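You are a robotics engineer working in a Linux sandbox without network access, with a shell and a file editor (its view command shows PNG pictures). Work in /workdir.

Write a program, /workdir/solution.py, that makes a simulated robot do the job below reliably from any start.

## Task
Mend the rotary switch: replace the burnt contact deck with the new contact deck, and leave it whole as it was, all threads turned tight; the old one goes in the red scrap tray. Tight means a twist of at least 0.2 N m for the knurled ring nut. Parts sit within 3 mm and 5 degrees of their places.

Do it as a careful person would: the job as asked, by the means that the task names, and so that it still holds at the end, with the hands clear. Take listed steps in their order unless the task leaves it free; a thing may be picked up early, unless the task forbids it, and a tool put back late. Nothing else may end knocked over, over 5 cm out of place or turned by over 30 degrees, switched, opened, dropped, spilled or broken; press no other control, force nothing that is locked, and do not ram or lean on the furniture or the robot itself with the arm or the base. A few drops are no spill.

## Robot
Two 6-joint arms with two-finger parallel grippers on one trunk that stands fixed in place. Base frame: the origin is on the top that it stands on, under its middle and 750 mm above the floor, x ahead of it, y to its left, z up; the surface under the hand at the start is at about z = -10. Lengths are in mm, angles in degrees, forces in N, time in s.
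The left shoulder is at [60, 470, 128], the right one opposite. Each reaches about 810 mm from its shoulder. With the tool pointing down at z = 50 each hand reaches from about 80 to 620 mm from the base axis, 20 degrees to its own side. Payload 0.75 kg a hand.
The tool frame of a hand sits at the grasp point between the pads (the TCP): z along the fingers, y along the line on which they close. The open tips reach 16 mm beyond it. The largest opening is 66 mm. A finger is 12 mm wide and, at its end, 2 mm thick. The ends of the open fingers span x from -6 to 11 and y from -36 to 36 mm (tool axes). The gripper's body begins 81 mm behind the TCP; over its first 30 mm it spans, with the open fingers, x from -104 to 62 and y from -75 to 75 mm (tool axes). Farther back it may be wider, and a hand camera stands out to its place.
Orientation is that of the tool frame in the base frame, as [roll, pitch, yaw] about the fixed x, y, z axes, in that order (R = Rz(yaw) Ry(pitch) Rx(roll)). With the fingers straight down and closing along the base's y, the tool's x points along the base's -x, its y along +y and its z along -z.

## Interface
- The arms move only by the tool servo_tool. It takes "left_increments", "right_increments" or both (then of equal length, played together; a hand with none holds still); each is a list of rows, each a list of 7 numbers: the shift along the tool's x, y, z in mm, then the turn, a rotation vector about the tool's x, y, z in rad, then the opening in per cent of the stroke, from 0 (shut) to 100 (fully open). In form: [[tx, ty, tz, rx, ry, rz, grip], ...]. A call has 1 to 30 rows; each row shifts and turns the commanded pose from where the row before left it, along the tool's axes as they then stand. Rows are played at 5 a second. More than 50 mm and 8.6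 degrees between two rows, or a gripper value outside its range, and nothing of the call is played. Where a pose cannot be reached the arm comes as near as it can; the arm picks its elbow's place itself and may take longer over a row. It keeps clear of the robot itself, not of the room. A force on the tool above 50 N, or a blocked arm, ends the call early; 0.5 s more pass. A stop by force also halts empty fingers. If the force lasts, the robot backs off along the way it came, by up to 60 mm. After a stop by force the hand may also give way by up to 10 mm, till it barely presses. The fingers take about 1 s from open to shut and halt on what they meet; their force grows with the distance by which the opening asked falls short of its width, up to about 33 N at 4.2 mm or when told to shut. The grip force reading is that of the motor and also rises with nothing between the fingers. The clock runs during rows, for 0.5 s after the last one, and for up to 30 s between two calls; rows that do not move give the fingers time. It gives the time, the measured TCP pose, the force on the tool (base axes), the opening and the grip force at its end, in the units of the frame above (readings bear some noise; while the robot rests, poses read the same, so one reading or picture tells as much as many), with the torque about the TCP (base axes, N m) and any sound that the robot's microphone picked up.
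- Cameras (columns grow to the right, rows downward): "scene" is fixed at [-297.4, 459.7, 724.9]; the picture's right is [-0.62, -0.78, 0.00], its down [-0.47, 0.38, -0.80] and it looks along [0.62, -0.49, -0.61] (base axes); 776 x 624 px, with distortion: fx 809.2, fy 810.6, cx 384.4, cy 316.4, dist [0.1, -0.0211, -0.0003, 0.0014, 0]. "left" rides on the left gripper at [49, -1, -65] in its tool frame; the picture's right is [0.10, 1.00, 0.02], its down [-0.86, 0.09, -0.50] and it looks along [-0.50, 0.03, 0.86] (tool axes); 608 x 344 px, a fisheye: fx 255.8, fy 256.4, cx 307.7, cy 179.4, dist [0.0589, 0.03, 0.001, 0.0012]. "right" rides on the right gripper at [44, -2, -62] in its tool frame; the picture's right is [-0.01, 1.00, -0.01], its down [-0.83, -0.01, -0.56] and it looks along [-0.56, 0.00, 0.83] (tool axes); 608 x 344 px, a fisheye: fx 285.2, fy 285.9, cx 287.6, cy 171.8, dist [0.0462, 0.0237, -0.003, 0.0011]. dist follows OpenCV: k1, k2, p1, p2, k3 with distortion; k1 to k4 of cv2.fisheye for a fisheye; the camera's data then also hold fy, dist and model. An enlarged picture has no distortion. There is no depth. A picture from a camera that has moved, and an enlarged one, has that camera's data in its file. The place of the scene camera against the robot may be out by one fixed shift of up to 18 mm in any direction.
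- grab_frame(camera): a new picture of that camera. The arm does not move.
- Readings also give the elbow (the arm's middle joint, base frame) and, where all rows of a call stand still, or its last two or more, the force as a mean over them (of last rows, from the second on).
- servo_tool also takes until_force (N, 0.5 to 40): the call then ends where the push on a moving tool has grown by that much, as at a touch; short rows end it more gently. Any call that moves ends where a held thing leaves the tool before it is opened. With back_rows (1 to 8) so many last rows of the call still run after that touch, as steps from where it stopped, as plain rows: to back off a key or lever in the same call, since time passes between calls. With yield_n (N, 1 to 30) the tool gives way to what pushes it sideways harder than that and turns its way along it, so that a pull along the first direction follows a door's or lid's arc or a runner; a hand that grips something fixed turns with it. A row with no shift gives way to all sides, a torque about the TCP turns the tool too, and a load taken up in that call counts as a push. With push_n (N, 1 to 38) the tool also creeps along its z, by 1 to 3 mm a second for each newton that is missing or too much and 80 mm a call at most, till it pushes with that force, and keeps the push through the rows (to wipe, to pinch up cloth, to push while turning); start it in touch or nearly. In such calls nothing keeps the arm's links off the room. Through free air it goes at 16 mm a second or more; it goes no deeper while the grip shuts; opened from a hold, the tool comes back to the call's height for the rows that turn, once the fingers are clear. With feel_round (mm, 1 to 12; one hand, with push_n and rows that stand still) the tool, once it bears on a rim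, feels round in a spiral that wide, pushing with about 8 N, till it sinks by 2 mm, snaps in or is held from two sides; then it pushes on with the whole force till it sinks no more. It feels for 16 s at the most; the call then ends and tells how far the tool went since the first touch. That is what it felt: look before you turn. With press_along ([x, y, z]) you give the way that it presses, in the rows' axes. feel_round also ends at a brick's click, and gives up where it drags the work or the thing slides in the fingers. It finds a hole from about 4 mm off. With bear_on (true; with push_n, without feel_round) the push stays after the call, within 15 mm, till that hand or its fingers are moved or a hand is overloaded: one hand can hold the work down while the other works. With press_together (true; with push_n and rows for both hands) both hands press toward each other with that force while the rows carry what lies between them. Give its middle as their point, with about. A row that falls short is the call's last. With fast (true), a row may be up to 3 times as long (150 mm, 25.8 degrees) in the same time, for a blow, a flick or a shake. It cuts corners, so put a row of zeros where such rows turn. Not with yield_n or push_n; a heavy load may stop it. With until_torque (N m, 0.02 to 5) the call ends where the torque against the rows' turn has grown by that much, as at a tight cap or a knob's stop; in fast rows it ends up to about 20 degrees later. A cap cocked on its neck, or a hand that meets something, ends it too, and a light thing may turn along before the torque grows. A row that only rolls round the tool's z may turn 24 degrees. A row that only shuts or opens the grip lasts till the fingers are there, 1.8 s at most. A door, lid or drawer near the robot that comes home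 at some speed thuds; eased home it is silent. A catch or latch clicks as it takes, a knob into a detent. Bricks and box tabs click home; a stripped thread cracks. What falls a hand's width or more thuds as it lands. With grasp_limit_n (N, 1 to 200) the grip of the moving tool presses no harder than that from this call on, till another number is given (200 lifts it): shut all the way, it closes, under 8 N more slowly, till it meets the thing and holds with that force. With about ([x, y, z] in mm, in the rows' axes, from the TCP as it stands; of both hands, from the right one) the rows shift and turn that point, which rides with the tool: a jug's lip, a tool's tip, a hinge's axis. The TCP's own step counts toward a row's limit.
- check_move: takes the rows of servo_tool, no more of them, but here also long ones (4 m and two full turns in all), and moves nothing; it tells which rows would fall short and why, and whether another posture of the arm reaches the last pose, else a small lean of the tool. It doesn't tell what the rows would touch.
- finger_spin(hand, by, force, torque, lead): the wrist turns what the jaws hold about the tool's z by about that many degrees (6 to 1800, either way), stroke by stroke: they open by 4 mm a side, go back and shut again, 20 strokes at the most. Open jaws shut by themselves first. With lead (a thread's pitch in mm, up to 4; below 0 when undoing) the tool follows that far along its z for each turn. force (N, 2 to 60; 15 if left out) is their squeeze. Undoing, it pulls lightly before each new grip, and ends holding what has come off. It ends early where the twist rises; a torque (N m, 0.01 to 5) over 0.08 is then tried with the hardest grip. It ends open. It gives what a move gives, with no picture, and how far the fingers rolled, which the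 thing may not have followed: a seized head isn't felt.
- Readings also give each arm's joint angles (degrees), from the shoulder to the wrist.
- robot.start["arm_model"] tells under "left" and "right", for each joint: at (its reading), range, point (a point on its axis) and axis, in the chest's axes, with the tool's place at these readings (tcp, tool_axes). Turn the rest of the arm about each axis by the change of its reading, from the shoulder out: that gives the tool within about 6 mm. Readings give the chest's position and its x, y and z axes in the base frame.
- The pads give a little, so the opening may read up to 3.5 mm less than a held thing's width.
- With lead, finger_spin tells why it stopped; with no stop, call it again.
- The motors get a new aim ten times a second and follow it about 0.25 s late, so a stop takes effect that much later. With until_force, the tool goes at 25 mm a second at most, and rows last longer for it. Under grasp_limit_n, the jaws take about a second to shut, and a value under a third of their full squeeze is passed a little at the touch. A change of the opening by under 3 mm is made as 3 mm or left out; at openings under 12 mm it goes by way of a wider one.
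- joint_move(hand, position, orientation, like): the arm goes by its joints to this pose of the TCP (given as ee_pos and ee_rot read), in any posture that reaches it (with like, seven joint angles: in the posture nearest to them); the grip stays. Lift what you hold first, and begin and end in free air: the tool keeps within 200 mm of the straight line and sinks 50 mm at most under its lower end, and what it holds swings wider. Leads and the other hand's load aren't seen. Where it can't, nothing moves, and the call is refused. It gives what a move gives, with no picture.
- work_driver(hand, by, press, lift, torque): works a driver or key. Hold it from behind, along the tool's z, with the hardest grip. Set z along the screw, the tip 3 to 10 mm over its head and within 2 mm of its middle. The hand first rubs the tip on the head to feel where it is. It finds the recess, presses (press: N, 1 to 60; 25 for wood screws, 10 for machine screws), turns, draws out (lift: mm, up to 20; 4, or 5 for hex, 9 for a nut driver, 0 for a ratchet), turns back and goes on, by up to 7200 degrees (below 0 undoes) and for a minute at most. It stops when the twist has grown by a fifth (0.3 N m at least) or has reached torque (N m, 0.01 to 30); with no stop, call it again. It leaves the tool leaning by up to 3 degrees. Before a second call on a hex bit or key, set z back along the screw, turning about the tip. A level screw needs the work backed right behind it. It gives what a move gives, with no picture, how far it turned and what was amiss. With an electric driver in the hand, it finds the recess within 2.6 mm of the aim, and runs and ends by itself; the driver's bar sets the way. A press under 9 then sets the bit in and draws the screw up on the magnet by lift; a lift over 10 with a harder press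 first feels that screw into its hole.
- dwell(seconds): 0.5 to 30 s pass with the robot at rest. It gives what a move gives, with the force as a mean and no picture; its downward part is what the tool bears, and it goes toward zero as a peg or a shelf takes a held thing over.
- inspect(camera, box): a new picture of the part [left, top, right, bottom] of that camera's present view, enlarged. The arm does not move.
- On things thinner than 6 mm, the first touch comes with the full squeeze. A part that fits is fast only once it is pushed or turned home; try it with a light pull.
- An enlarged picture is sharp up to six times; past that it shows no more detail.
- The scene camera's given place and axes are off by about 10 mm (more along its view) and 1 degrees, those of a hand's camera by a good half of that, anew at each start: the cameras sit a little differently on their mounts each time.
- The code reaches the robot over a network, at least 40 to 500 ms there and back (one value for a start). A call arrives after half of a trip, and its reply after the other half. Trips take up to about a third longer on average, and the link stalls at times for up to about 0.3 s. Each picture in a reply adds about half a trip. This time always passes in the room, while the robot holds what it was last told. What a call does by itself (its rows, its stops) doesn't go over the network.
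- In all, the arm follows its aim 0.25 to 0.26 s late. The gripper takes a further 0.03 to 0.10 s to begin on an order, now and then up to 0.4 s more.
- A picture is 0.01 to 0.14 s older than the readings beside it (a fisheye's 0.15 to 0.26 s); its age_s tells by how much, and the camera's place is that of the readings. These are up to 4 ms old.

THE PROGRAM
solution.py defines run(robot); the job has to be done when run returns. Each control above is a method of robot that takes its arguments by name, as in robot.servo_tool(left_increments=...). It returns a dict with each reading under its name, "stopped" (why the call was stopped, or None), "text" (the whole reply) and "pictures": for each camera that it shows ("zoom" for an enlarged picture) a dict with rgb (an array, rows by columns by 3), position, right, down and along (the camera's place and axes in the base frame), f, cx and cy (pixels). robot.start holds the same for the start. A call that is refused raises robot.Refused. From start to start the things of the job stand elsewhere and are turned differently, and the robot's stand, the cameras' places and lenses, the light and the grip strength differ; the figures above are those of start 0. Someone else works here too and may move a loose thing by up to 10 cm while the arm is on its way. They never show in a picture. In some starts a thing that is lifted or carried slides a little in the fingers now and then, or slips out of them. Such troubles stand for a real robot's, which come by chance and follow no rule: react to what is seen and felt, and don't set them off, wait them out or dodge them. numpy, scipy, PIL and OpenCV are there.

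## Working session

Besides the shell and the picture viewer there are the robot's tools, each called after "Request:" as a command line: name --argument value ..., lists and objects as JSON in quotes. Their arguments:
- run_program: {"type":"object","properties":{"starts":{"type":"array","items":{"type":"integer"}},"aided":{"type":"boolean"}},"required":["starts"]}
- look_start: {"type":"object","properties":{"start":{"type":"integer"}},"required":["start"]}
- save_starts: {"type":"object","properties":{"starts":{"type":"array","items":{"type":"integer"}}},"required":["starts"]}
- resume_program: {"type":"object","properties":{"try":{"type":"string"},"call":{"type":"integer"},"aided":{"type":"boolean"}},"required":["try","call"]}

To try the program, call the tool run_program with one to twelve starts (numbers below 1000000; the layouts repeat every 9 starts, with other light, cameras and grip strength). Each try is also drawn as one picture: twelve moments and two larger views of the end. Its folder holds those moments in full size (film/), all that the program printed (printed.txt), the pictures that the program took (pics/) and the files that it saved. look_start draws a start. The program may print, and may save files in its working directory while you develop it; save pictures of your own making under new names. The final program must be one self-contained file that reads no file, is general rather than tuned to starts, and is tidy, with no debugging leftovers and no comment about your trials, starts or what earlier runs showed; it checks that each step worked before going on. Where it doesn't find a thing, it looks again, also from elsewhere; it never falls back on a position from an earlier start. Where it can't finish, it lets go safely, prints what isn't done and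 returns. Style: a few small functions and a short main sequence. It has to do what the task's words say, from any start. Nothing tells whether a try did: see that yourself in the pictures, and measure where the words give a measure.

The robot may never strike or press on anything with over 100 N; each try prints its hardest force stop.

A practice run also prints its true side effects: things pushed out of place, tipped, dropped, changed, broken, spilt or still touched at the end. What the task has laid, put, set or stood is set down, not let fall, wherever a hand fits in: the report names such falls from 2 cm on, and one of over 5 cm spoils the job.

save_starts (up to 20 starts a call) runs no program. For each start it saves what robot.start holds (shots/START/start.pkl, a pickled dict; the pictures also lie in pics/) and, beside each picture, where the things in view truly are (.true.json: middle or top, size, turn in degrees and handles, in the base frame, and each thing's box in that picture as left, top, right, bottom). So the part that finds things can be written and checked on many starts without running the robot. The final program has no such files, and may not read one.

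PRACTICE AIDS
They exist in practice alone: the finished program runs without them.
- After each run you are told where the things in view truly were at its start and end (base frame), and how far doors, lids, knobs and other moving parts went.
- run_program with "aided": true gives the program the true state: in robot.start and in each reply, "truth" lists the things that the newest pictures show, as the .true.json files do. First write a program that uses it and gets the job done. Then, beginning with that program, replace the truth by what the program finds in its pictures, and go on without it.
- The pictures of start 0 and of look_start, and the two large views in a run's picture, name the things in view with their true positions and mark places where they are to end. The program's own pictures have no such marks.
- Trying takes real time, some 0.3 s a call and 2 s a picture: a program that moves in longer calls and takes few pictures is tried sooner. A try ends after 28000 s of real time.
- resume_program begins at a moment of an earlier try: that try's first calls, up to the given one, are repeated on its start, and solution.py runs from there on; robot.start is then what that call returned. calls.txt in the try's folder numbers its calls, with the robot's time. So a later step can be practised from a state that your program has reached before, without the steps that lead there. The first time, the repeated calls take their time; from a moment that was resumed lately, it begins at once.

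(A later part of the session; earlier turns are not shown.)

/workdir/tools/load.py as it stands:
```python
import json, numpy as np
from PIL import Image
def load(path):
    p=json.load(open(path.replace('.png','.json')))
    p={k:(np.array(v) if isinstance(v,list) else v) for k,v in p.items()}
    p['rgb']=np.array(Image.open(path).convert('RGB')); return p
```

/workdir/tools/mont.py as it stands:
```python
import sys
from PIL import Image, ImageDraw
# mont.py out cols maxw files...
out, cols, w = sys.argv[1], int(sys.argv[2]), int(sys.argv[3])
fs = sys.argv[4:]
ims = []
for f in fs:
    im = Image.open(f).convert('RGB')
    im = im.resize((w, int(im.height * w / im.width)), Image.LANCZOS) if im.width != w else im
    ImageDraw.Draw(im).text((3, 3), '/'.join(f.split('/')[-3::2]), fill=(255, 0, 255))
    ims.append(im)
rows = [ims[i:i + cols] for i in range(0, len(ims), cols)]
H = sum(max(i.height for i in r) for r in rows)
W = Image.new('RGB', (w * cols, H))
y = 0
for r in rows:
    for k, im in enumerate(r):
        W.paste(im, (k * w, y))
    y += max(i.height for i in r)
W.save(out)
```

```bash
cd /workdir; ls; ls src tools runs; cat solution.py; wc -l src/*
```

```text
data
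pics
runs
shots
solution.py
src
start0
tools
runs:
002_start3
003_start1
004_start1
005_start1
006_start0
006_start1
006_start2
006_start3
006_start4
006_start5
006_start6
006_start7
006_start8
007_start1
007_start4
008_start1
009_start1

src:
__pycache__
a_geometry.py
b_vision.py
c_parts.py
d_arm.py
dev0.py
dev1.py
models0.py

tools:
ba.py
load.py
mont.py
plot.py
import sys; sys.path.insert(0,'/workdir/src')
from dev1 import *
def run(robot):
    robot=Log(robot); a,k=restore(robot,'/workdir/runs/008_start1/nut.state'); S,s=k['S'],k['s']
    def at(z,yaw=90): return S@hanging([0,0,z],yaw)
    def see(names,rough=False,**k):
        T,q=sight(a,stack(names,s),S,rough,**k); old=a.tool; a.anchor(S@inv(T)); print('see',round(q,2),twist(inv(old)@a.tool),'tool',(inv(S)@a.tool)[:3,3],(inv(S)@a.tool)[:2,2]*57.3)
    def roll(deg):
        n=int(np.ceil(abs(deg)/23)); a.play([a.command@spin(deg*(i+1)/n) for i in range(n)])
    def yaw(): return yaw_of(inv(S)@a.tool@DOWN)
    sg=np.sign(a.jacobian()[5,5]); print(sg,a.joints)
    z=91
    for i in range(9):
        robot.loud=False; a.reach(at(z,yaw()),within=1.0); robot.loud=True
        roll((120*sg-a.joints[5])*sg)
        a.set_opening(0); roll(-240); a.set_opening(40)
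        see(['burnt','plate'],tag=f's{i}'); z+=.7
        save(f's{i}',a,S=S,s=s)
      0 src/__pycache__
     56 src/a_geometry.py
    192 src/b_vision.py
     83 src/c_parts.py
    133 src/d_arm.py
     76 src/dev0.py
     31 src/dev1.py
     62 src/models0.py
    633 totalwc: src/__pycache__: Is a directory
```

```bash
cd /workdir; cat src/a_geometry.py src/b_vision.py
```

```text
import cv2
import numpy as np
from scipy.spatial.transform import Rotation

norm = np.linalg.norm


class Trouble(Exception):
    """A step could not be done."""


# ---------------------------------------------------------------- poses

def pose(position=(0, 0, 0), turn=(0, 0, 0)):
    """4x4 pose from a position and a rotation matrix or a rotation vector in degrees."""
    T = np.eye(4)
    T[:3, 3] = position
    T[:3, :3] = turn if np.ndim(turn) == 2 else cv2.Rodrigues(np.radians(turn))[0]
    return T


def shift(x=0.0, y=0.0, z=0.0):
    return pose((x, y, z))


def spin(degrees):
    return pose(turn=(0, 0, degrees))


def inv(T):
    return pose(-T[:3, :3].T @ T[:3, 3], T[:3, :3].T)


def twist(T):
    """Pose as [x, y, z, rx, ry, rz] in mm and degrees."""
    return np.r_[T[:3, 3], Rotation.from_matrix(T[:3, :3]).as_rotvec(degrees=True)]


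def untwist(v):
    return pose(v[:3], v[3:])


def apply(T, points):
    return np.asarray(points, float) @ T[:3, :3].T + T[:3, 3]


def yaw_of(T):
    return np.degrees(np.arctan2(T[1, 0], T[0, 0]))


def tilt_of(T):
    return np.degrees(np.arccos(np.clip(T[2, 2], -1, 1)))


def wrap(degrees, period=360):
    return (degrees + period / 2) % period - period / 2
from a_geometry import *


# ---------------------------------------------------------------- pictures and shape fitting

class Picture:
    """A picture with its camera's lens and its place as the robot reads it."""

    def __init__(self, data):
        self.rgb = np.ascontiguousarray(data["rgb"], np.uint8)
        self.focal = np.array([data["f"], data.get("fy", data["f"])], float)
        self.centre = np.array([data["cx"], data["cy"]], float)
        self.lens, self.dist = data.get("model"), data.get("dist")
        axes = np.array([data["right"], data["down"], data["along"]]).T
        self.place = pose(data["position"], Rotation.from_matrix(axes).as_matrix())
        self.size = np.array(self.rgb.shape[1::-1])
        self.soft = cv2.GaussianBlur(self.rgb.astype(np.float32), (0, 0), 0.8)
        self.backdrop = np.median(self.rgb[:self.size[1] // 2:4, ::4].reshape(-1, 3), axis=0)

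    def bend(self, r):
        k = self.dist
        if self.lens == "fisheye":
            t = np.arctan(r)
            return t * (1 + k[0] * t ** 2 + k[1] * t ** 4 + k[2] * t ** 6 + k[3] * t ** 8)
        return r if k is None else r * (1 + k[0] * np.minimum(r, 1.2) ** 2 + k[1] * np.minimum(r, 1.2) ** 4)

    def project(self, points):
        """Pixels of points given in the camera's frame."""
        flat = points[..., :2] / np.maximum(points[..., 2:], 2.0)
        r = norm(flat, axis=-1, keepdims=True) + 1e-9
        return flat * self.bend(r) / r * self.focal + self.centre

    def ray(self, pixels):
        """Unit directions, in the camera's frame, through pixels."""
        flat = (np.asarray(pixels, float) - self.centre) / self.focal
        r = norm(flat, axis=-1, keepdims=True) + 1e-9
        grid = np.tan(np.linspace(0, 1.45, 2000))
        rays = np.concatenate([flat * np.interp(r, self.bend(grid), grid) / r, np.ones_like(r)], axis=-1)
        return rays / norm(rays, axis=-1, keepdims=True)

    def sample(self, pixels):
        x, y = np.moveaxis(pixels.astype(np.float32), -1, 0)
        return cv2.remap(self.soft, x.copy(), y.copy(), cv2.INTER_LINEAR, borderMode=cv2.BORDER_REPLICATE)


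class Shape:
    """Convex solids (lower ring, upper ring, colour), listed from the bottom up."""

    def __init__(self, solids):
        corners, edges, self.faces, colours = [], [], [], []
        for lower, upper, colour in solids:
            n, first, top = len(upper), len(corners), len(self.faces)
            flat = np.allclose(lower, upper)
            corners += [*upper, *lower]
            self.faces.append(np.arange(first, first + n))
            if not flat:
                self.faces.append(np.arange(first + n, first + 2 * n)[::-1])
            for i in range(n):
                a, b, side = first + i, first + (i + 1) % n, top + 2 + i
                edges.append((a, b, top, top if flat else side, 0))
                if not flat:
                    self.faces.append(np.array([a, a + n, b + n, b]))
                    edges += [(a + n, b + n, top + 1, side, 0), (a, a + n, side, top + 2 + (i - 1) % n, n > 12)]
            colours += [colour] * (len(self.faces) - top)
        self.corners, self.edges = np.array(corners, float), np.array(edges)
        spread = self.corners[[[f[0], f[len(f) // 3], f[2 * len(f) // 3]] for f in self.faces]]
        normals = np.cross(spread[:, 1] - spread[:, 0], spread[:, 2] - spread[:, 0])
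        self.normals, self.anchors = normals / (norm(normals, axis=1, keepdims=True) + 1e-12), spread[:, 0]
        self.colours = np.array(colours, float) * (0.68 + 0.32 * np.abs(self.normals[:, 2:]))
        self.middle = (self.corners.min(axis=0) + self.corners.max(axis=0)) / 2

    def facing(self, T):
        eye = np.linalg.inv(T)[:3, 3]
        return ((eye - self.anchors) * self.normals).sum(axis=1) > 0


def draw(picture, scene, zoom=1.0):
    """Paint (shape, pose) pairs in order: a face number per pixel, each face's colour, each shape's first number."""
    numbers = np.zeros(np.round(picture.size[::-1] * zoom).astype(int), np.int32)
    palette, firsts = [picture.backdrop[None]], [1]
    for shape, T in scene:
        pixels = (picture.project(apply(T, shape.corners)) + 0.5) * zoom - 0.5
        pixels = np.round(np.clip(pixels, -2e4, 2e4) * 16).astype(np.int32)
        for face in np.flatnonzero(shape.facing(T)):
            cv2.fillConvexPoly(numbers, pixels[shape.faces[face]], int(firsts[-1] + face), shift=4)
        palette.append(shape.colours)
        firsts.append(firsts[-1] + len(shape.faces))
    return numbers, np.concatenate(palette).astype(np.float32), firsts


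def visible_edges(picture, shape, T, below=(), above=(), spacing=4.0):
    """Points on the edges that should show: their edge, place along it, pixel, normal and colour step."""
    numbers, palette, firsts = draw(picture, [*below, (shape, T), *above])
    first, end = firsts[len(below):len(below) + 2]
    front = shape.facing(T)
    sides = front[shape.edges[:, 2]].astype(int) + front[shape.edges[:, 3]]
    edges = shape.edges[(sides == 1) | ((sides == 2) & (shape.edges[:, 4] == 0))]
    corners = picture.project(apply(T, shape.corners))
    run = corners[edges[:, 1]] - corners[edges[:, 0]]
    marks = np.floor(np.cumsum(np.minimum(norm(run, axis=1), 600) / spacing)).astype(int)
    counts = np.diff(marks, prepend=0)
    owner = np.repeat(np.arange(len(edges)), counts)
    along = ((np.arange(len(owner)) - (marks - counts)[owner] + 0.5) / counts[owner])[:, None]
    edges, run = edges[owner], run[owner]
    pixels = picture.project(apply(T, edge_points(shape, edges, along)))
    normals = run[:, ::-1] * (1, -1) / (norm(run, axis=1, keepdims=True) + 1e-9)

    def look_up(image, where):
        x, y = np.clip(np.round(where), 0, picture.size - 1).astype(int).T
        return image[y, x]

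    ahead, behind = look_up(numbers, pixels + 2 * normals), look_up(numbers, pixels - 2 * normals)
    step = palette[ahead] - palette[behind]
    own = ((edges[:, 2:4] + first == ahead[:, None]) | (edges[:, 2:4] + first == behind[:, None])).any(axis=1)
    covered = look_up(cv2.dilate((numbers >= end).astype(np.uint8), np.ones((11, 11))), pixels) > 0
    inside = ((pixels > 4) & (pixels < picture.size - 5)).all(axis=1)
    keep = own & inside & ~covered & (norm(step, axis=1) > 22)
    return edges[keep], along[keep], pixels[keep], normals[keep], step[keep]


def edge_points(shape, edges, along):
    return shape.corners[edges[:, 0]] * (1 - along) + shape.corners[edges[:, 1]] * along


def seek_steps(picture, pixels, normals, steps, reach):
    """How far along each normal the expected colour step lies, and how clearly (0 to 1) it shows."""
    offsets = np.arange(-reach - 2, reach + 3.0)
    line = pixels[:, None] + offsets[:, None] * normals[:, None]
    tangent = (normals[:, ::-1] * (1, -1))[:, None]
    profile = sum(picture.sample(line + k * tangent) for k in (-1.3, 0, 1.3)) / 3
    slope = profile[:, 2:] - profile[:, :-2]
    size = norm(steps, axis=1)
    match = (slope * steps[:, None]).sum(axis=2) / size[:, None]
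    match *= np.abs(match) / (norm(slope, axis=2) + 1e-6)
    left, mid, right = match[:, :-2], match[:, 1:-1], match[:, 2:]
    clear = np.clip(mid / (0.2 * size[:, None] + 6), 0, 1.5) * ((mid >= left) & (mid > right) & (mid > 5))
    best = np.argmax(clear * np.exp(-0.7 * (offsets[2:-2] / reach) ** 2), axis=1)
    left, mid, right, clear = (a[np.arange(len(best)), best] for a in (left, mid, right, clear))
    fine = np.clip(0.5 * (left - right) / np.minimum(left - 2 * mid + right, -1e-6), -0.5, 0.5)
    return offsets[2:-2][best] + fine, np.minimum(clear, 1)


def fit(picture, shape, T, doubt=(20, 20, 20, 10, 10, 10), below=(), above=(), reaches=(12, 7, 4, 3)):
    """Refine the pose T of a shape (camera frame, doubt in mm and degrees); also gives the share of edges found."""
    start, total, share = T, np.zeros(6), 0.0
    stiffness = np.diag(1 / np.square(doubt))
    for reach in reaches:
        edges, along, pixels, normals, steps = visible_edges(picture, shape, T, below, above)
        if len(edges) < 20:
            return T, 0.0
        offset, clear = seek_steps(picture, pixels, normals, steps, reach)
        points = edge_points(shape, edges, along)

        def misfit(v):
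            return ((picture.project(apply(start @ untwist(v), points)) - pixels) * normals).sum(axis=1) - offset

        slopes = np.array([misfit(total + 0.01 * axis) - misfit(total) for axis in np.eye(6)]).T / 0.01
        for width in np.geomspace(reach, max(reach / 5, 0.6), 6):
            error = misfit(total)
            weighted = slopes.T * (0.3 * clear / (1 + (error / width) ** 2) ** 2 / max(width, 1) ** 2)
            total -= np.linalg.solve(weighted @ slopes + stiffness, weighted @ error + stiffness @ total)
        T = start @ untwist(total)
        share = np.mean((np.abs(misfit(total)) < 1.3) & (clear > 0.3))
    return T, share


def slide(picture, shape, T, reach, above=()):
    """Slide the drawn shape over the picture, up to reach mm, to where it matches best; gives the pose and the match."""
    middle = apply(T, shape.middle)
    span = np.ptp(picture.project(apply(T, shape.corners)), axis=0).max()
    zoom = 1 / np.clip(np.round(span / 60), 1, 6)
    numbers, palette, firsts = draw(picture, [(shape, T), *above], zoom)
    mask = cv2.dilate(((numbers > 0) & (numbers < firsts[1])).astype(np.uint8), np.ones((7, 7))) & (numbers < firsts[1])
    x, y, w, h = cv2.boundingRect(mask)
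    if mask.sum() < 60:
        return T, -1.0
    pad = int(reach / norm(middle) * picture.focal[0] * zoom * 1.2) + 1
    small = cv2.resize(picture.soft, numbers.shape[::-1], interpolation=cv2.INTER_AREA)
    small = cv2.copyMakeBorder(small, pad, pad, pad, pad, cv2.BORDER_CONSTANT, value=picture.backdrop.tolist())
    area = small[y:y + h + 2 * pad, x:x + w + 2 * pad] - picture.backdrop.astype(np.float32)
    mask = mask[y:y + h, x:x + w].astype(np.float32)
    pattern = cv2.GaussianBlur(palette[numbers[y:y + h, x:x + w]], (0, 0), 0.8)
    pattern = (pattern - pattern[mask > 0].mean(axis=0)) * mask[..., None]

    def sums(image, kernel):
        return cv2.matchTemplate(np.ascontiguousarray(image), kernel, cv2.TM_CCORR)

    spread = sums((area ** 2).sum(axis=2), mask) - sum(sums(area[..., c], mask) ** 2 for c in range(3)) / mask.sum()
    match = sums(area, pattern) / np.sqrt(np.maximum(spread, 0) + 100 * mask.sum()) / norm(pattern)
    _, best, _, where = cv2.minMaxLoc(match)
    target = picture.ray(picture.project(middle) + (np.array(where) - pad) / zoom) * norm(middle)
    return pose(target - middle) @ T, best
```

```bash
cd /workdir; cat src/c_parts.py src/d_arm.py src/dev1.py
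```

```text
from b_vision import *


# ---------------------------------------------------------------- the parts, in mm for a 54 mm scale plate
# A part's origin is under its middle; y runs the way the knob points, and the guide pins stand at -y.

GREY, BLACK, BEIGE, YELLOW, LABEL = (150, 152, 160), (25, 25, 27), (200, 195, 160), (225, 190, 30), (235, 220, 100)
RED, WHITE, COPPER, SLATE, STEEL = (190, 45, 45), (225, 225, 225), (215, 135, 85), (85, 80, 70), (170, 170, 175)
SOOT, OCHRE = (70, 55, 42), (130, 100, 20)
PINS = ((-15.87, -15.87), (15.87, -15.87))


def rect(x0, x1, y0, y1):
    x0, x1 = sorted((x0, x1))
    return np.array([(x0, y0), (x1, y0), (x1, y1), (x0, y1)], float)


def block(x, y):
    return rect(-x, x, -y, y)


def disc(radius, middle=(0, 0), n=32):
    angles = np.arange(n) * 2 * np.pi / n
    return np.c_[np.cos(angles), np.sin(angles)] * radius * (1 + (np.pi / n) ** 2 / 3) + middle


def mirrored(*half):
    return np.r_[half, np.array(half)[::-1] * (-1, 1)]


def prism(outline, z0, z1, colour, top=None):
    level = np.ones(len(outline))
    return np.c_[outline, z0 * level], np.c_[outline if top is None else top, z1 * level], colour


def paint(outline, z, colour):
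    return prism(outline, z, z, colour)


def body_solids():
    return [prism(block(60.67, 46.69), 0, 5.91, GREY), paint(rect(-32.72, 32.72, -43.95, -26.84), 7.62, LABEL),
            prism(block(37.31, 23.36), 8.2, 9.82, BLACK), prism(block(22.3, 22.3), 9.82, 19.04, BLACK),
            prism(block(22.28, 22.28), 19.04, 48.63, BEIGE)]


def burnt_solids():
    return [prism(block(22.28, 22.28), 0, 14.8, SOOT)]


def deck_solids():
    solids = [prism(block(22.28, 22.28), 0, 14.4, BEIGE),
              paint(mirrored((19.03, -11.6), (20.53, -10.1), (20.53, 13.7), (19.03, 15.2)), 15, SLATE),
              paint(disc(9.43), 15, WHITE), paint(disc(6.22), 15, SLATE)]
    for k in (-1, 1):
        solids += [paint(rect(k * 9.81, k * 20.55, y, y + 5), 15, COPPER) for y in (-9.39, 7.15)]
        solids.append(paint(rect(k * 10.18, k * 13.46, -8.57, 11.24), 15, WHITE))
    return solids + [paint(disc(2.45, pin, 16), 14.4, SLATE) for pin in PINS]


def plate_solids():
    return [prism(block(27, 27), 0, 7.89, YELLOW)] + [paint(disc(2.41, pin, 16), 7.89, OCHRE) for pin in PINS]


def nut_solids():
    return [prism(disc(13.63), 0, 10.1, STEEL)]


def knob_solids():
    return [prism(disc(10.14), 0, 12.5, RED),
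            prism(mirrored((3.6, -21.3), (6.22, -18.64), (6.22, 13.29), (1.67, 22.97)), 12.5, 25.96, RED),
            paint(rect(-1.11, 1.11, -2.97, 21.68), 26.65, WHITE)]


def finger_shape(width, z0=-45.0, z1=16.0):
    """Both fingers between two depths, in the tool's frame."""
    tip = np.array([(-2.6, -0.08), (7.6, -0.08), (7.6, 1.28), (-2.6, 1.28)])
    flare = (np.array([(-17.5, 4.13), (21.3, 4.13), (15.5, 20.1), (-17.5, 20.1)]) - tip) / 41
    near, far = (tip + flare * (16 - z) + (0, width / 2) for z in (z0, z1))
    return Shape([prism((near * (1, k))[::k], z0, z1, (30, 30, 32), (far * (1, k))[::k]) for k in (1, -1)])


def placed(solids, scale, z=0.0):
    return [((lower + (0, 0, z)) * scale, (upper + (0, 0, z)) * scale, colour) for lower, upper, colour in solids]
from c_parts import *


# ---------------------------------------------------------------- one arm

DOWN = pose(turn=(0, 180, 0))
MOVING_JOINTS = [0, 1, 3, 4, 5, 6]


def hanging(position, yaw=0.0, lean=0.0):
    """The tool with its fingers down, leant about the line on which they close."""
    return shift(*position) @ spin(yaw) @ DOWN @ pose(turn=(0, lean, 0))


class Arm:
    """An arm, with what is known of how its readings and its camera's mount are off."""

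    def __init__(self, robot, side):
        self.robot, self.side = robot, side
        model, chest = robot.start["arm_model"][side], np.array(robot.start["chest position"])
        self.zero = np.array(model["at"])[MOVING_JOINTS]
        self.pivots = np.array(model["point"])[MOVING_JOINTS] + chest
        self.axes = np.array(model["axis"])[MOVING_JOINTS]
        self.rest = pose(model["tcp"] + chest, Rotation.from_matrix(np.transpose(model["tool_axes"])).as_matrix())
        self.note(robot.start)
        self.command, self.grip = self.reading, 100.0
        self.wide = Picture(robot.start["pictures"][side])
        self.mount = inv(self.reading) @ self.wide.place
        self.skew, self.offset = np.eye(3), np.zeros(3)
        self.drag = np.array([0.15, 1.0, 0.6, 0.3, 0.35, 0.1])
        self.sag = np.array([0.0, -0.25, -0.15, 0.0, 0.0, 0.0])

    def note(self, reply):
        def value(name):
            return np.array(reply[f"{self.side}_{name}"], float)

        self.reading = pose(value("ee_pos"), Rotation.from_euler("xyz", value("ee_rot"), degrees=True).as_matrix())
        self.joints, self.width = value("joint angles")[MOVING_JOINTS], float(value("grip_width"))
        self.force, self.torque = value("force"), value("wrist_torque")
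        return reply

    @property
    def tool(self):
        """Where the tool truly is."""
        return pose(self.reading[:3, 3] + self.offset, self.skew @ self.reading[:3, :3])

    @property
    def camera(self):
        return self.tool @ self.mount

    def anchor(self, camera):
        """Take in that the camera was seen to stand at this pose."""
        tool = camera @ inv(self.mount)
        self.offset, self.skew = tool[:3, 3] - self.reading[:3, 3], tool[:3, :3] @ self.reading[:3, :3].T

    def as_read(self, T):
        return pose(T[:3, 3] - self.offset, self.skew.T @ T[:3, :3])

    def forward(self, joints):
        T = np.eye(4)
        for pivot, axis, angle in zip(self.pivots, self.axes, joints - self.zero):
            T = T @ pose(pivot, axis * angle) @ pose(-pivot)
        return T @ self.rest

    def jacobian(self):
        """The tool's twist for one degree of each joint."""
        back = inv(self.forward(self.joints))
        return np.array([twist(back @ self.forward(self.joints + 0.01 * j)) for j in np.eye(6)]).T / 0.01

    def play(self, poses, **options):
        """Command these poses, one row each."""
        for first in range(0, len(poses), 30):
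            rows = []
            for T in poses[first:first + 30]:
                step = twist(inv(self.command) @ T)
                rows.append([*step[:3].tolist(), *np.radians(step[3:]).tolist(), float(self.grip)])
                self.command = T
            reply = self.note(self.robot.servo_tool(**{f"{self.side}_increments": rows}, **options))
            if reply["stopped"]:
                self.command = self.reading
                return reply["stopped"]
        return None

    def line(self, goal, stride=25.0, swing=7.0):
        """Poses from the present command to a goal, in steps of at most stride mm and swing degrees."""
        way = twist(inv(self.command) @ goal)
        count = int(np.ceil(max(norm(way[:3]) / stride, norm(way[3:]) / swing, 0.1)))
        return [self.command @ untwist(way * (i + 1) / count) for i in range(count)]

    def go(self, T, stride=25.0, **options):
        return self.play(self.line(self.as_read(T), stride), **options)

    def set_opening(self, mm):
        self.grip = float(np.clip(mm / 0.66, 0, 100))
        self.play([self.command])

    def reach(self, T, stride=8.0, tries=8, within=0.8):
        goal = self.as_read(T)
        extra = np.zeros(6)
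        for attempt in range(tries):
            J = self.jacobian()
            miss = twist(inv(self.reading) @ goal)
            if norm(miss * (1, 1, 0.6, 0.6, 0.6, 0.6)) < within:
                break
            error = np.linalg.solve(J, miss)
            way = np.sign(error) * (np.abs(error) > 0.08)
            extra = np.where(extra * way > 0, extra, 0) + (attempt > 0) * way * np.clip(0.5 * np.abs(error), 0.06, 0.3)
            self.play(self.line(goal @ untwist(J @ (self.sag + 0.85 * self.drag * way + extra)), stride))
        print('reach', attempt, twist(inv(self.reading) @ goal).round(2))

    def look(self, wide=False):
        """A picture from the hand at rest: the whole view, or its middle enlarged."""
        self.note(self.robot.dwell(seconds=0.5))
        if wide:
            return Picture(self.robot.grab_frame(camera=self.side)["pictures"][self.side])
        middle, height = int(self.wide.project(apply(inv(self.mount), (0, 0, 30)))[0]), int(self.wide.size[1])
        box = [middle - height // 2, 0, middle + height // 2, int(0.75 * height)]
        return Picture(self.robot.inspect(camera=self.side, box=box)["pictures"]["zoom"])

    def calibrate(self):
        """Find where the camera sits on the hand from how it sees the fingers."""
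        picture = self.look()
        tips, knuckles = finger_shape(self.width, -14), finger_shape(self.width, -45, -14)
        fits = []
        for depth in (-15, -10, -5, 0, 5, 10, 15):
            T = shift(z=depth) @ inv(self.mount)
            T, _ = slide(picture, tips, T, 15, [(knuckles, T)])
            for reaches in ((16, 10), (6, 4, 3)):
                T, share = fit(picture, tips, T, (10, 10, 10, 0.003, 0.003, 0.003), above=[(knuckles, T)], reaches=reaches)
            fits.append((share, depth, T))
        share, _, T = max(fits)
        print('mount', share, (inv(T) - self.mount)[:3, 3])
        self.mount = inv(T)
from d_arm import *
import pickle, os
from scipy.optimize import least_squares
np.set_printoptions(precision=2,suppress=True,linewidth=200)
class Log:
    def __init__(s,r): s.r=r; s.start=r.start; s.Refused=r.Refused; s.n=0; s.loud=True
    def __getattr__(s,name):
        def call(**k):
            r=getattr(s.r,name)(**k); s.n+=1
            if s.loud and 'time' in r and name!='dwell':
                a='right' if 'right_increments' in k or k.get('hand')=='right' else 'left'
                extra=[l for l in r['text'].split('\n') if not l.startswith(('left','right','chest','time'))]
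                print(f"  #{s.n} {name[:5]} t{r['time']}",r[a+'_ee_pos'],r[a+'_ee_rot'],'F',r[a+'_force'],'Mz',r[a+'_wrist_torque'][2],'w',r[a+'_grip_width'],r[a+'_grip_force'],*extra)
            return r
        return call
SEAT=dict(burnt=48.63,deck=48.63,plate=63.6,nut=72.3,knob=82.82)
SOL=dict(burnt=burnt_solids,deck=deck_solids,plate=plate_solids,nut=nut_solids,knob=knob_solids)
def stack(names,s): return Shape(placed(body_solids(),s)+sum([placed(SOL[n](),s,SEAT[n]) for n in names],[]))
def sight(a,sh,S,rough=False,above=(),tag=None):
    pic=a.look(); T=inv(a.camera)@S; ab=[*above,(finger_shape(a.width),inv(a.mount))]
    if rough: T,m=slide(pic,sh,T,30,ab)
    T,q=fit(pic,sh,T,above=ab,reaches=(20,12,7,4,3) if rough else (10,6,4,3))
    if tag: pickle.dump(dict(pic=pic,T=T,mount=a.mount,w=a.width),open(tag+'.pkl','wb'))
    return T,q
def save(name,a,**k):
    d={x:getattr(a,x) for x in 'command grip wide mount skew offset zero pivots axes rest'.split()}
    pickle.dump((d,k),open(name+'.state','wb')); print('SAVED',name,a.robot.n)
def restore(robot,path,side='left'):
    d,k=pickle.load(open(path,'rb')); a=Arm.__new__(Arm); a.robot=robot; a.side=side; a.__dict__.update(d); a.note(robot.start)
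    a.drag = np.array([0.15, 1.0, 0.6, 0.3, 0.35, 0.1]); a.sag = np.array([0.0, -0.25, -0.15, 0.0, 0.0, 0.0])
    return a,k
```

```bash
cd /workdir; ls runs/009_start1 runs/009_start1/pics runs/009_start1/film; cat runs/009_start1/printed.txt | cut -c1-260 | head -80; tail -5 runs/009_start1/calls.txt
```

```text
runs/009_start1:
calls.txt
film
film.png
pics
printed.txt
s0.pkl
s0.state
s1.pkl
s1.state
s2.pkl
s2.state
s3.pkl
s3.state
s4.pkl
s4.state
s5.pkl
s5.state
s6.pkl
s6.state
s7.pkl
s7.state
s8.pkl
s8.state
solution.py

runs/009_start1/film:
00_0s.png
01_18s.png
02_30s.png
03_45s.png
04_62s.png
05_74s.png
06_92s.png
07_103s.png
08_125s.png
09_149s.png
10_166s.png
11_186s.png

runs/009_start1/pics:
081_zoom.json
081_zoom.png
091_zoom.json
091_zoom.png
101_zoom.json
101_zoom.png
114_zoom.json
114_zoom.png
126_zoom.json
126_zoom.png
135_zoom.json
135_zoom.png
145_zoom.json
145_zoom.png
158_zoom.json
158_zoom.png
165_zoom.json
165_zoom.png
172_zoom.json
172_zoom.png
-1.0 [ 57.5  20.7  89.1   3.6  68.9 -23.7]
reach 2 [ 0.38 -0.1  -0.34 -0.21  0.03  0.1 ]
  #3 servo t79.9 [291.5, 83.7, 87.0] [177.0, 2.3, 4.7] F [1.8, -3.0, 0.1] Mz -0.01 w 41.8 0.1
  #4 servo t81.2 [293.2, 85.9, 86.6] [177.2, 2.2, 4.2] F [6.6, -7.1, 3.2] Mz 0.01 w 25.8 33.1
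  #5 servo t84.2 [291.0, 84.3, 86.7] [179.6, -3.8, -116.5] F [4.5, -4.6, 3.2] Mz -0.03 w 24.6 32.9
  #6 servo t85.3 [290.8, 84.1, 86.7] [179.5, -3.8, -116.1] F [2.2, -4.2, 1.2] Mz -0.06 w 39.7 0.1
see 0.87 [ 0.91 -0.67  0.58 -0.84  1.31 -0.  ] tool [ 1.4  -0.98 88.8 ] [ 0.75 -1.71]
SAVED s0 8
reach 2 [ 0.43  0.33 -0.99  0.13  0.08  0.09]
  #11 servo t92.0 [290.9, 86.4, 88.0] [178.0, 1.0, 2.9] F [7.1, -12.8, -1.3] Mz 0.02 w 39.7 0.0
  #12 servo t93.1 [290.0, 85.8, 88.1] [177.9, 1.1, 2.5] F [2.6, -5.0, -0.2] Mz 0.04 w 26.4 33.0
  #13 servo t96.0 [291.2, 85.7, 88.9] [-179.5, -2.3, -118.5] F [6.2, -9.6, -0.7] Mz -0.09 w 24.6 32.9
  #14 servo t97.3 [290.8, 85.4, 88.9] [-179.5, -2.3, -117.5] F [9.0, -11.3, -1.7] Mz 0.0 w 39.7 0.1
see 0.84 [-0.3  -0.57  0.31 -0.28  0.02 -0.07] tool [ 0.32 -0.22 90.68] [-0.04 -0.3 ]
SAVED s1 16
reach 5 [-0.34  0.09 -0.03 -0.04 -0.15  0.  ]
  #22 servo t106.7 [291.2, 84.3, 91.1] [177.3, 0.5, 2.8] F [-2.6, 2.5, -1.2] Mz -0.02 w 39.7 0.0
  #23 servo t107.8 [293.7, 86.2, 91.2] [177.5, 0.4, 2.8] F [-1.3, 4.1, 0.4] Mz 0.07 w 24.9 33.3
  #24 servo t110.7 [290.5, 84.5, 91.5] [-179.3, -2.6, -118.3] F [-2.9, 5.3, 0.1] Mz -0.04 w 24.6 33.3
  #25 servo t111.8 [291.0, 83.5, 91.7] [-179.0, -2.8, -117.5] F [-3.4, 2.8, -3.6] Mz 0.0 w 39.7 0.1
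see 0.85 [-0.19  0.06 -0.07  0.08  0.    0.02] tool [ 2.04 -0.15 93.55] [ 0.71 -0.15]
SAVED s2 27
reach 4 [-0.27  0.32  0.84 -0.03 -0.15  0.19]
  #32 servo t120.7 [291.4, 84.6, 94.7] [177.6, 0.7, 3.0] F [-5.4, 8.1, -4.3] Mz -0.01 w 39.7 0.0
  #33 servo t122.0 [293.0, 86.0, 94.6] [177.8, 0.6, 2.7] F [-1.8, 6.3, 0.1] Mz 0.04 w 25.5 33.1
  #34 servo t124.9 [290.3, 84.1, 95.0] [-179.5, -2.4, -118.4] F [-2.8, 2.3, 0.5] Mz 0.02 w 24.6 32.6
  #35 servo t126.0 [290.7, 83.9, 95.3] [-179.4, -2.5, -117.8] F [-6.4, 9.4, -4.4] Mz -0.02 w 39.7 0.0
see 0.85 [ 0.01  0.06 -0.18 -0.02 -0.04 -0.03] tool [ 1.59 -0.45 97.33] [ 0.17 -0.28]
SAVED s3 37
reach 2 [ 0.76  0.63 -0.15 -0.08  0.09 -0.1 ]
  #40 servo t132.3 [291.2, 87.1, 90.8] [178.0, 0.6, 3.1] F [1.2, -1.6, -0.4] Mz 0.01 w 39.7 0.1
  #41 servo t133.5 [289.6, 86.0, 90.7] [177.8, 0.7, 2.4] F [-2.0, 1.0, -1.1] Mz 0.02 w 26.1 32.7
  #42 servo t136.4 [291.9, 87.0, 90.9] [-179.2, -1.9, -118.6] F [1.7, -1.6, 1.5] Mz -0.1 w 24.6 33.2
  #43 servo t137.5 [291.7, 86.9, 90.9] [-179.3, -1.9, -118.0] F [1.0, -3.0, 0.7] Mz -0.04 w 39.7 0.1
see 0.85 [ 0.32 -0.26 -0.34  0.01 -0.13  0.03] tool [-0.87  0.86 93.27] [-0.34  0.25]
SAVED s4 45
reach 2 [ 0.27  0.83  0.26 -0.09  0.12  0.1 ]
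  #48 servo t144.1 [292.3, 83.0, 95.2] [177.1, 0.6, 3.2] F [-1.2, 5.0, -1.6] Mz 0.04 w 39.7 0.1
  #49 servo t145.4 [295.3, 86.0, 95.3] [177.5, 0.4, 2.6] F [-3.2, 9.4, 0.7] Mz 0.09 w 24.6 32.8
  #50 servo t148.6 [289.7, 83.5, 95.1] [-179.4, -2.7, -118.1] F [0.0, -1.3, 2.8] Mz -0.09 w 24.6 32.8
  #51 servo t149.7 [290.2, 83.0, 95.1] [-179.2, -2.8, -117.9] F [-4.3, 5.3, -1.5] Mz 0.02 w 39.7 0.1
see 0.81 [-0.4   0.18  0.22  0.03  0.23 -0.  ] tool [ 2.43 -0.93 97.24] [ 0.63 -0.35]
SAVED s5 53
reach 5 [-0.1   0.08  0.44  0.09 -0.12 -0.11]
  #59 servo t159.4 [290.1, 86.0, 93.5] [177.9, 0.9, 3.3] F [-2.4, 3.0, -2.0] Mz 0.08 w 39.7 0.1
  #60 servo t160.5 [290.2, 85.9, 93.5] [177.9, 0.8, 2.8] F [-0.8, -1.0, 0.2] Mz 0.04 w 26.4 32.7
  #61 servo t163.6 [292.1, 86.3, 93.5] [-179.5, -2.1, -117.7] F [0.2, 2.8, 0.6] Mz 0.02 w 25.8 32.2
  #62 servo t164.7 [292.0, 86.5, 93.5] [-179.5, -2.1, -117.3] F [0.1, 2.1, -1.1] Mz -0.06 w 40.0 0.1
see 0.86 [ 0.54  0.23 -0.2   0.01 -0.26 -0.02] tool [-0.58  0.71 95.85] [-0.3   0.04]
SAVED s6 64
reach 0 [ 0.88  0.27 -0.03  0.15  0.26  0.  ]
  #65 servo t169.2 [291.2, 86.7, 93.6] [178.0, 0.9, 3.3] F [-0.9, 1.5, -1.7] Mz -0.01 w 40.0 0.1
  #66 servo t170.3 [290.8, 86.1, 93.7] [177.9, 0.9, 2.6] F [-1.4, 2.6, 0.4] Mz 0.05 w 26.7 33.5
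  #67 servo t173.2 [291.2, 86.0, 93.9] [-179.6, -2.3, -118.3] F [-0.7, -0.2, 0.6] Mz 0.0 w 26.7 33.1
  #68 servo t174.3 [291.2, 86.0, 93.9] [-179.6, -2.3, -117.4] F [-0.8, 0.6, 0.0] Mz 0.0 w 39.7 0.0
see 0.86 [-0.11 -0.19  0.15  0.01  0.01  0.03] tool [-0.14  0.07 96.09] [-0.19 -0.17]
SAVED s7 70
reach 0 [ 0.18 -0.02 -0.5   0.25  0.04  0.  ]
  #71 servo t179.0 [290.9, 86.2, 93.9] [177.9, 0.9, 2.7] F [-1.8, 2.3, -1.5] Mz 0.02 w 39.7 0.1
  #72 servo t180.3 [291.0, 86.0, 93.9] [177.8, 0.9, 2.4] F [0.8, -2.6, 0.6] Mz -0.03 w 24.9 32.6
  #73 servo t183.2 [291.2, 85.8, 93.9] [-179.5, -2.3, -118.5] F [-3.1, 4.7, -0.7] Mz -0.01 w 24.9 32.9
  #74 servo t184.3 [291.2, 85.8, 93.9] [-179.5, -2.3, -117.9] F [2.0, -3.0, 0.1] Mz -0.03 w 39.7 0.0
see 0.87 [-0.04 -0.07  0.   -0.06  0.05 -0.06] tool [ 0.07  0.13 96.09] [-0.14 -0.19]
SAVED s8 76
139 180.3 s servo_tool
140 183.2 s servo_tool
141 184.3 s servo_tool
142 185.6 s dwell
143 185.8 s inspect
```

```bash
cd /workdir; python3 tools/mont.py /tmp/m.png 3 520 runs/009_start1/pics/{081,091,114,135,158,172}_zoom.png; cat tools/ba.py | head -60
```

```text
import sys; sys.path[:0]=['/workdir/src','/workdir/tools']
from b_vision import *
from load import load
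from scipy.optimize import least_squares
np.set_printoptions(precision=2,suppress=True,linewidth=200)
def overlay(pic,items,k=1):
    im=cv2.resize(pic.rgb,None,fx=k,fy=k,interpolation=cv2.INTER_CUBIC)
    for i,(sh,T) in enumerate(items):
        e,al,px,n,st=visible_edges(pic,sh,T,items[:i],items[i+1:])
        if not len(e): continue
        o,c=seek_steps(pic,px,n,st,3)
        for p,oo,cc in zip(px,o,c):
            cv2.circle(im,tuple(np.round(((p+.5)*k-.5)*16).astype(int).tolist()),14,(0,255,0) if abs(oo)<1.3 and cc>.3 else (255,0,255),-1,shift=4)
    return im
def sheet(ims,cols,path,w=None):
    if w: ims=[cv2.resize(i,(w,int(i.shape[0]*w/i.shape[1])),interpolation=cv2.INTER_AREA) for i in ims]
    H=max(i.shape[0] for i in ims); W=max(i.shape[1] for i in ims)
    out=np.zeros((H*((len(ims)+cols-1)//cols),W*cols,3),np.uint8)
    for k,i in enumerate(ims): out[k//cols*H:k//cols*H+i.shape[0],k%cols*W:k%cols*W+i.shape[1]]=i
    cv2.imwrite(path,out[...,::-1])
def bundle(views,P,free,reaches=(6,4,3,3),sig=1.0):
    """views: dicts pic,T,make(P)->Shape, above, below"""
    P0=dict(P)
    for reach in reaches:
        makes={v['make'] for v in views}
        base={m:m(P) for m in makes}
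        dV={m:np.array([(m({**P,n:P[n]+.01}).corners-base[m].corners)/.01 for n in free]) for m in makes}
        A=[];b=[];W=[]
        for i,v in enumerate(views):
            sh=base[v['make']]; pic=v['pic']; T=v['T']
            e,al,px,n,st=visible_edges(pic,sh,T,v.get('below',()),v.get('above',()),2.5)
            o,c=seek_steps(pic,px,n,st,reach); X=edge_points(sh,e,al)
            Jm=np.zeros((len(e),len(free)+6*len(views)),np.float32)
            f=lambda T,X:((pic.project(apply(T,X))-px)*n).sum(1)
            for k in range(len(free)):
                d=dV[v['make']][k]; Jm[:,k]=f(T,X+.01*(d[e[:,0]]*(1-al)+d[e[:,1]]*al))/.01
            for k in range(6): Jm[:,len(free)+6*i+k]=f(T@untwist(np.eye(6)[k]*.01),X)/.01
            A.append(Jm);b.append(o);W.append(c)
        A=np.concatenate(A).astype(float);b=np.concatenate(b);W=np.concatenate(W); x=np.zeros(A.shape[1])
        pr=np.r_[np.full(len(free),1/sig**2),np.full(6*len(views),1e-3)]; x0=np.r_[[P0[n]-P[n] for n in free],np.zeros(6*len(views))]
        for width in np.geomspace(reach,max(.7,reach/4),6):
            w=W/(1+((A@x-b)/width)**2)**2
            H=(A.T*w)@A+np.diag(pr); x=np.linalg.solve(H,(A.T*w)@b+pr*x0)
        for k,n in enumerate(free): P[n]+=x[k]
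        for i,v in enumerate(views): v['T']=v['T']@untwist(x[len(free)+6*i:][:6])
        r=(A@x-b)[W>.3]; print('reach',reach,'n',len(b),'inl',np.mean(np.abs(r)<1.3).round(2),'med',np.median(np.abs(r)).round(3))
    print({n:round(float(P[n]),2) for n in free})
    return P
```

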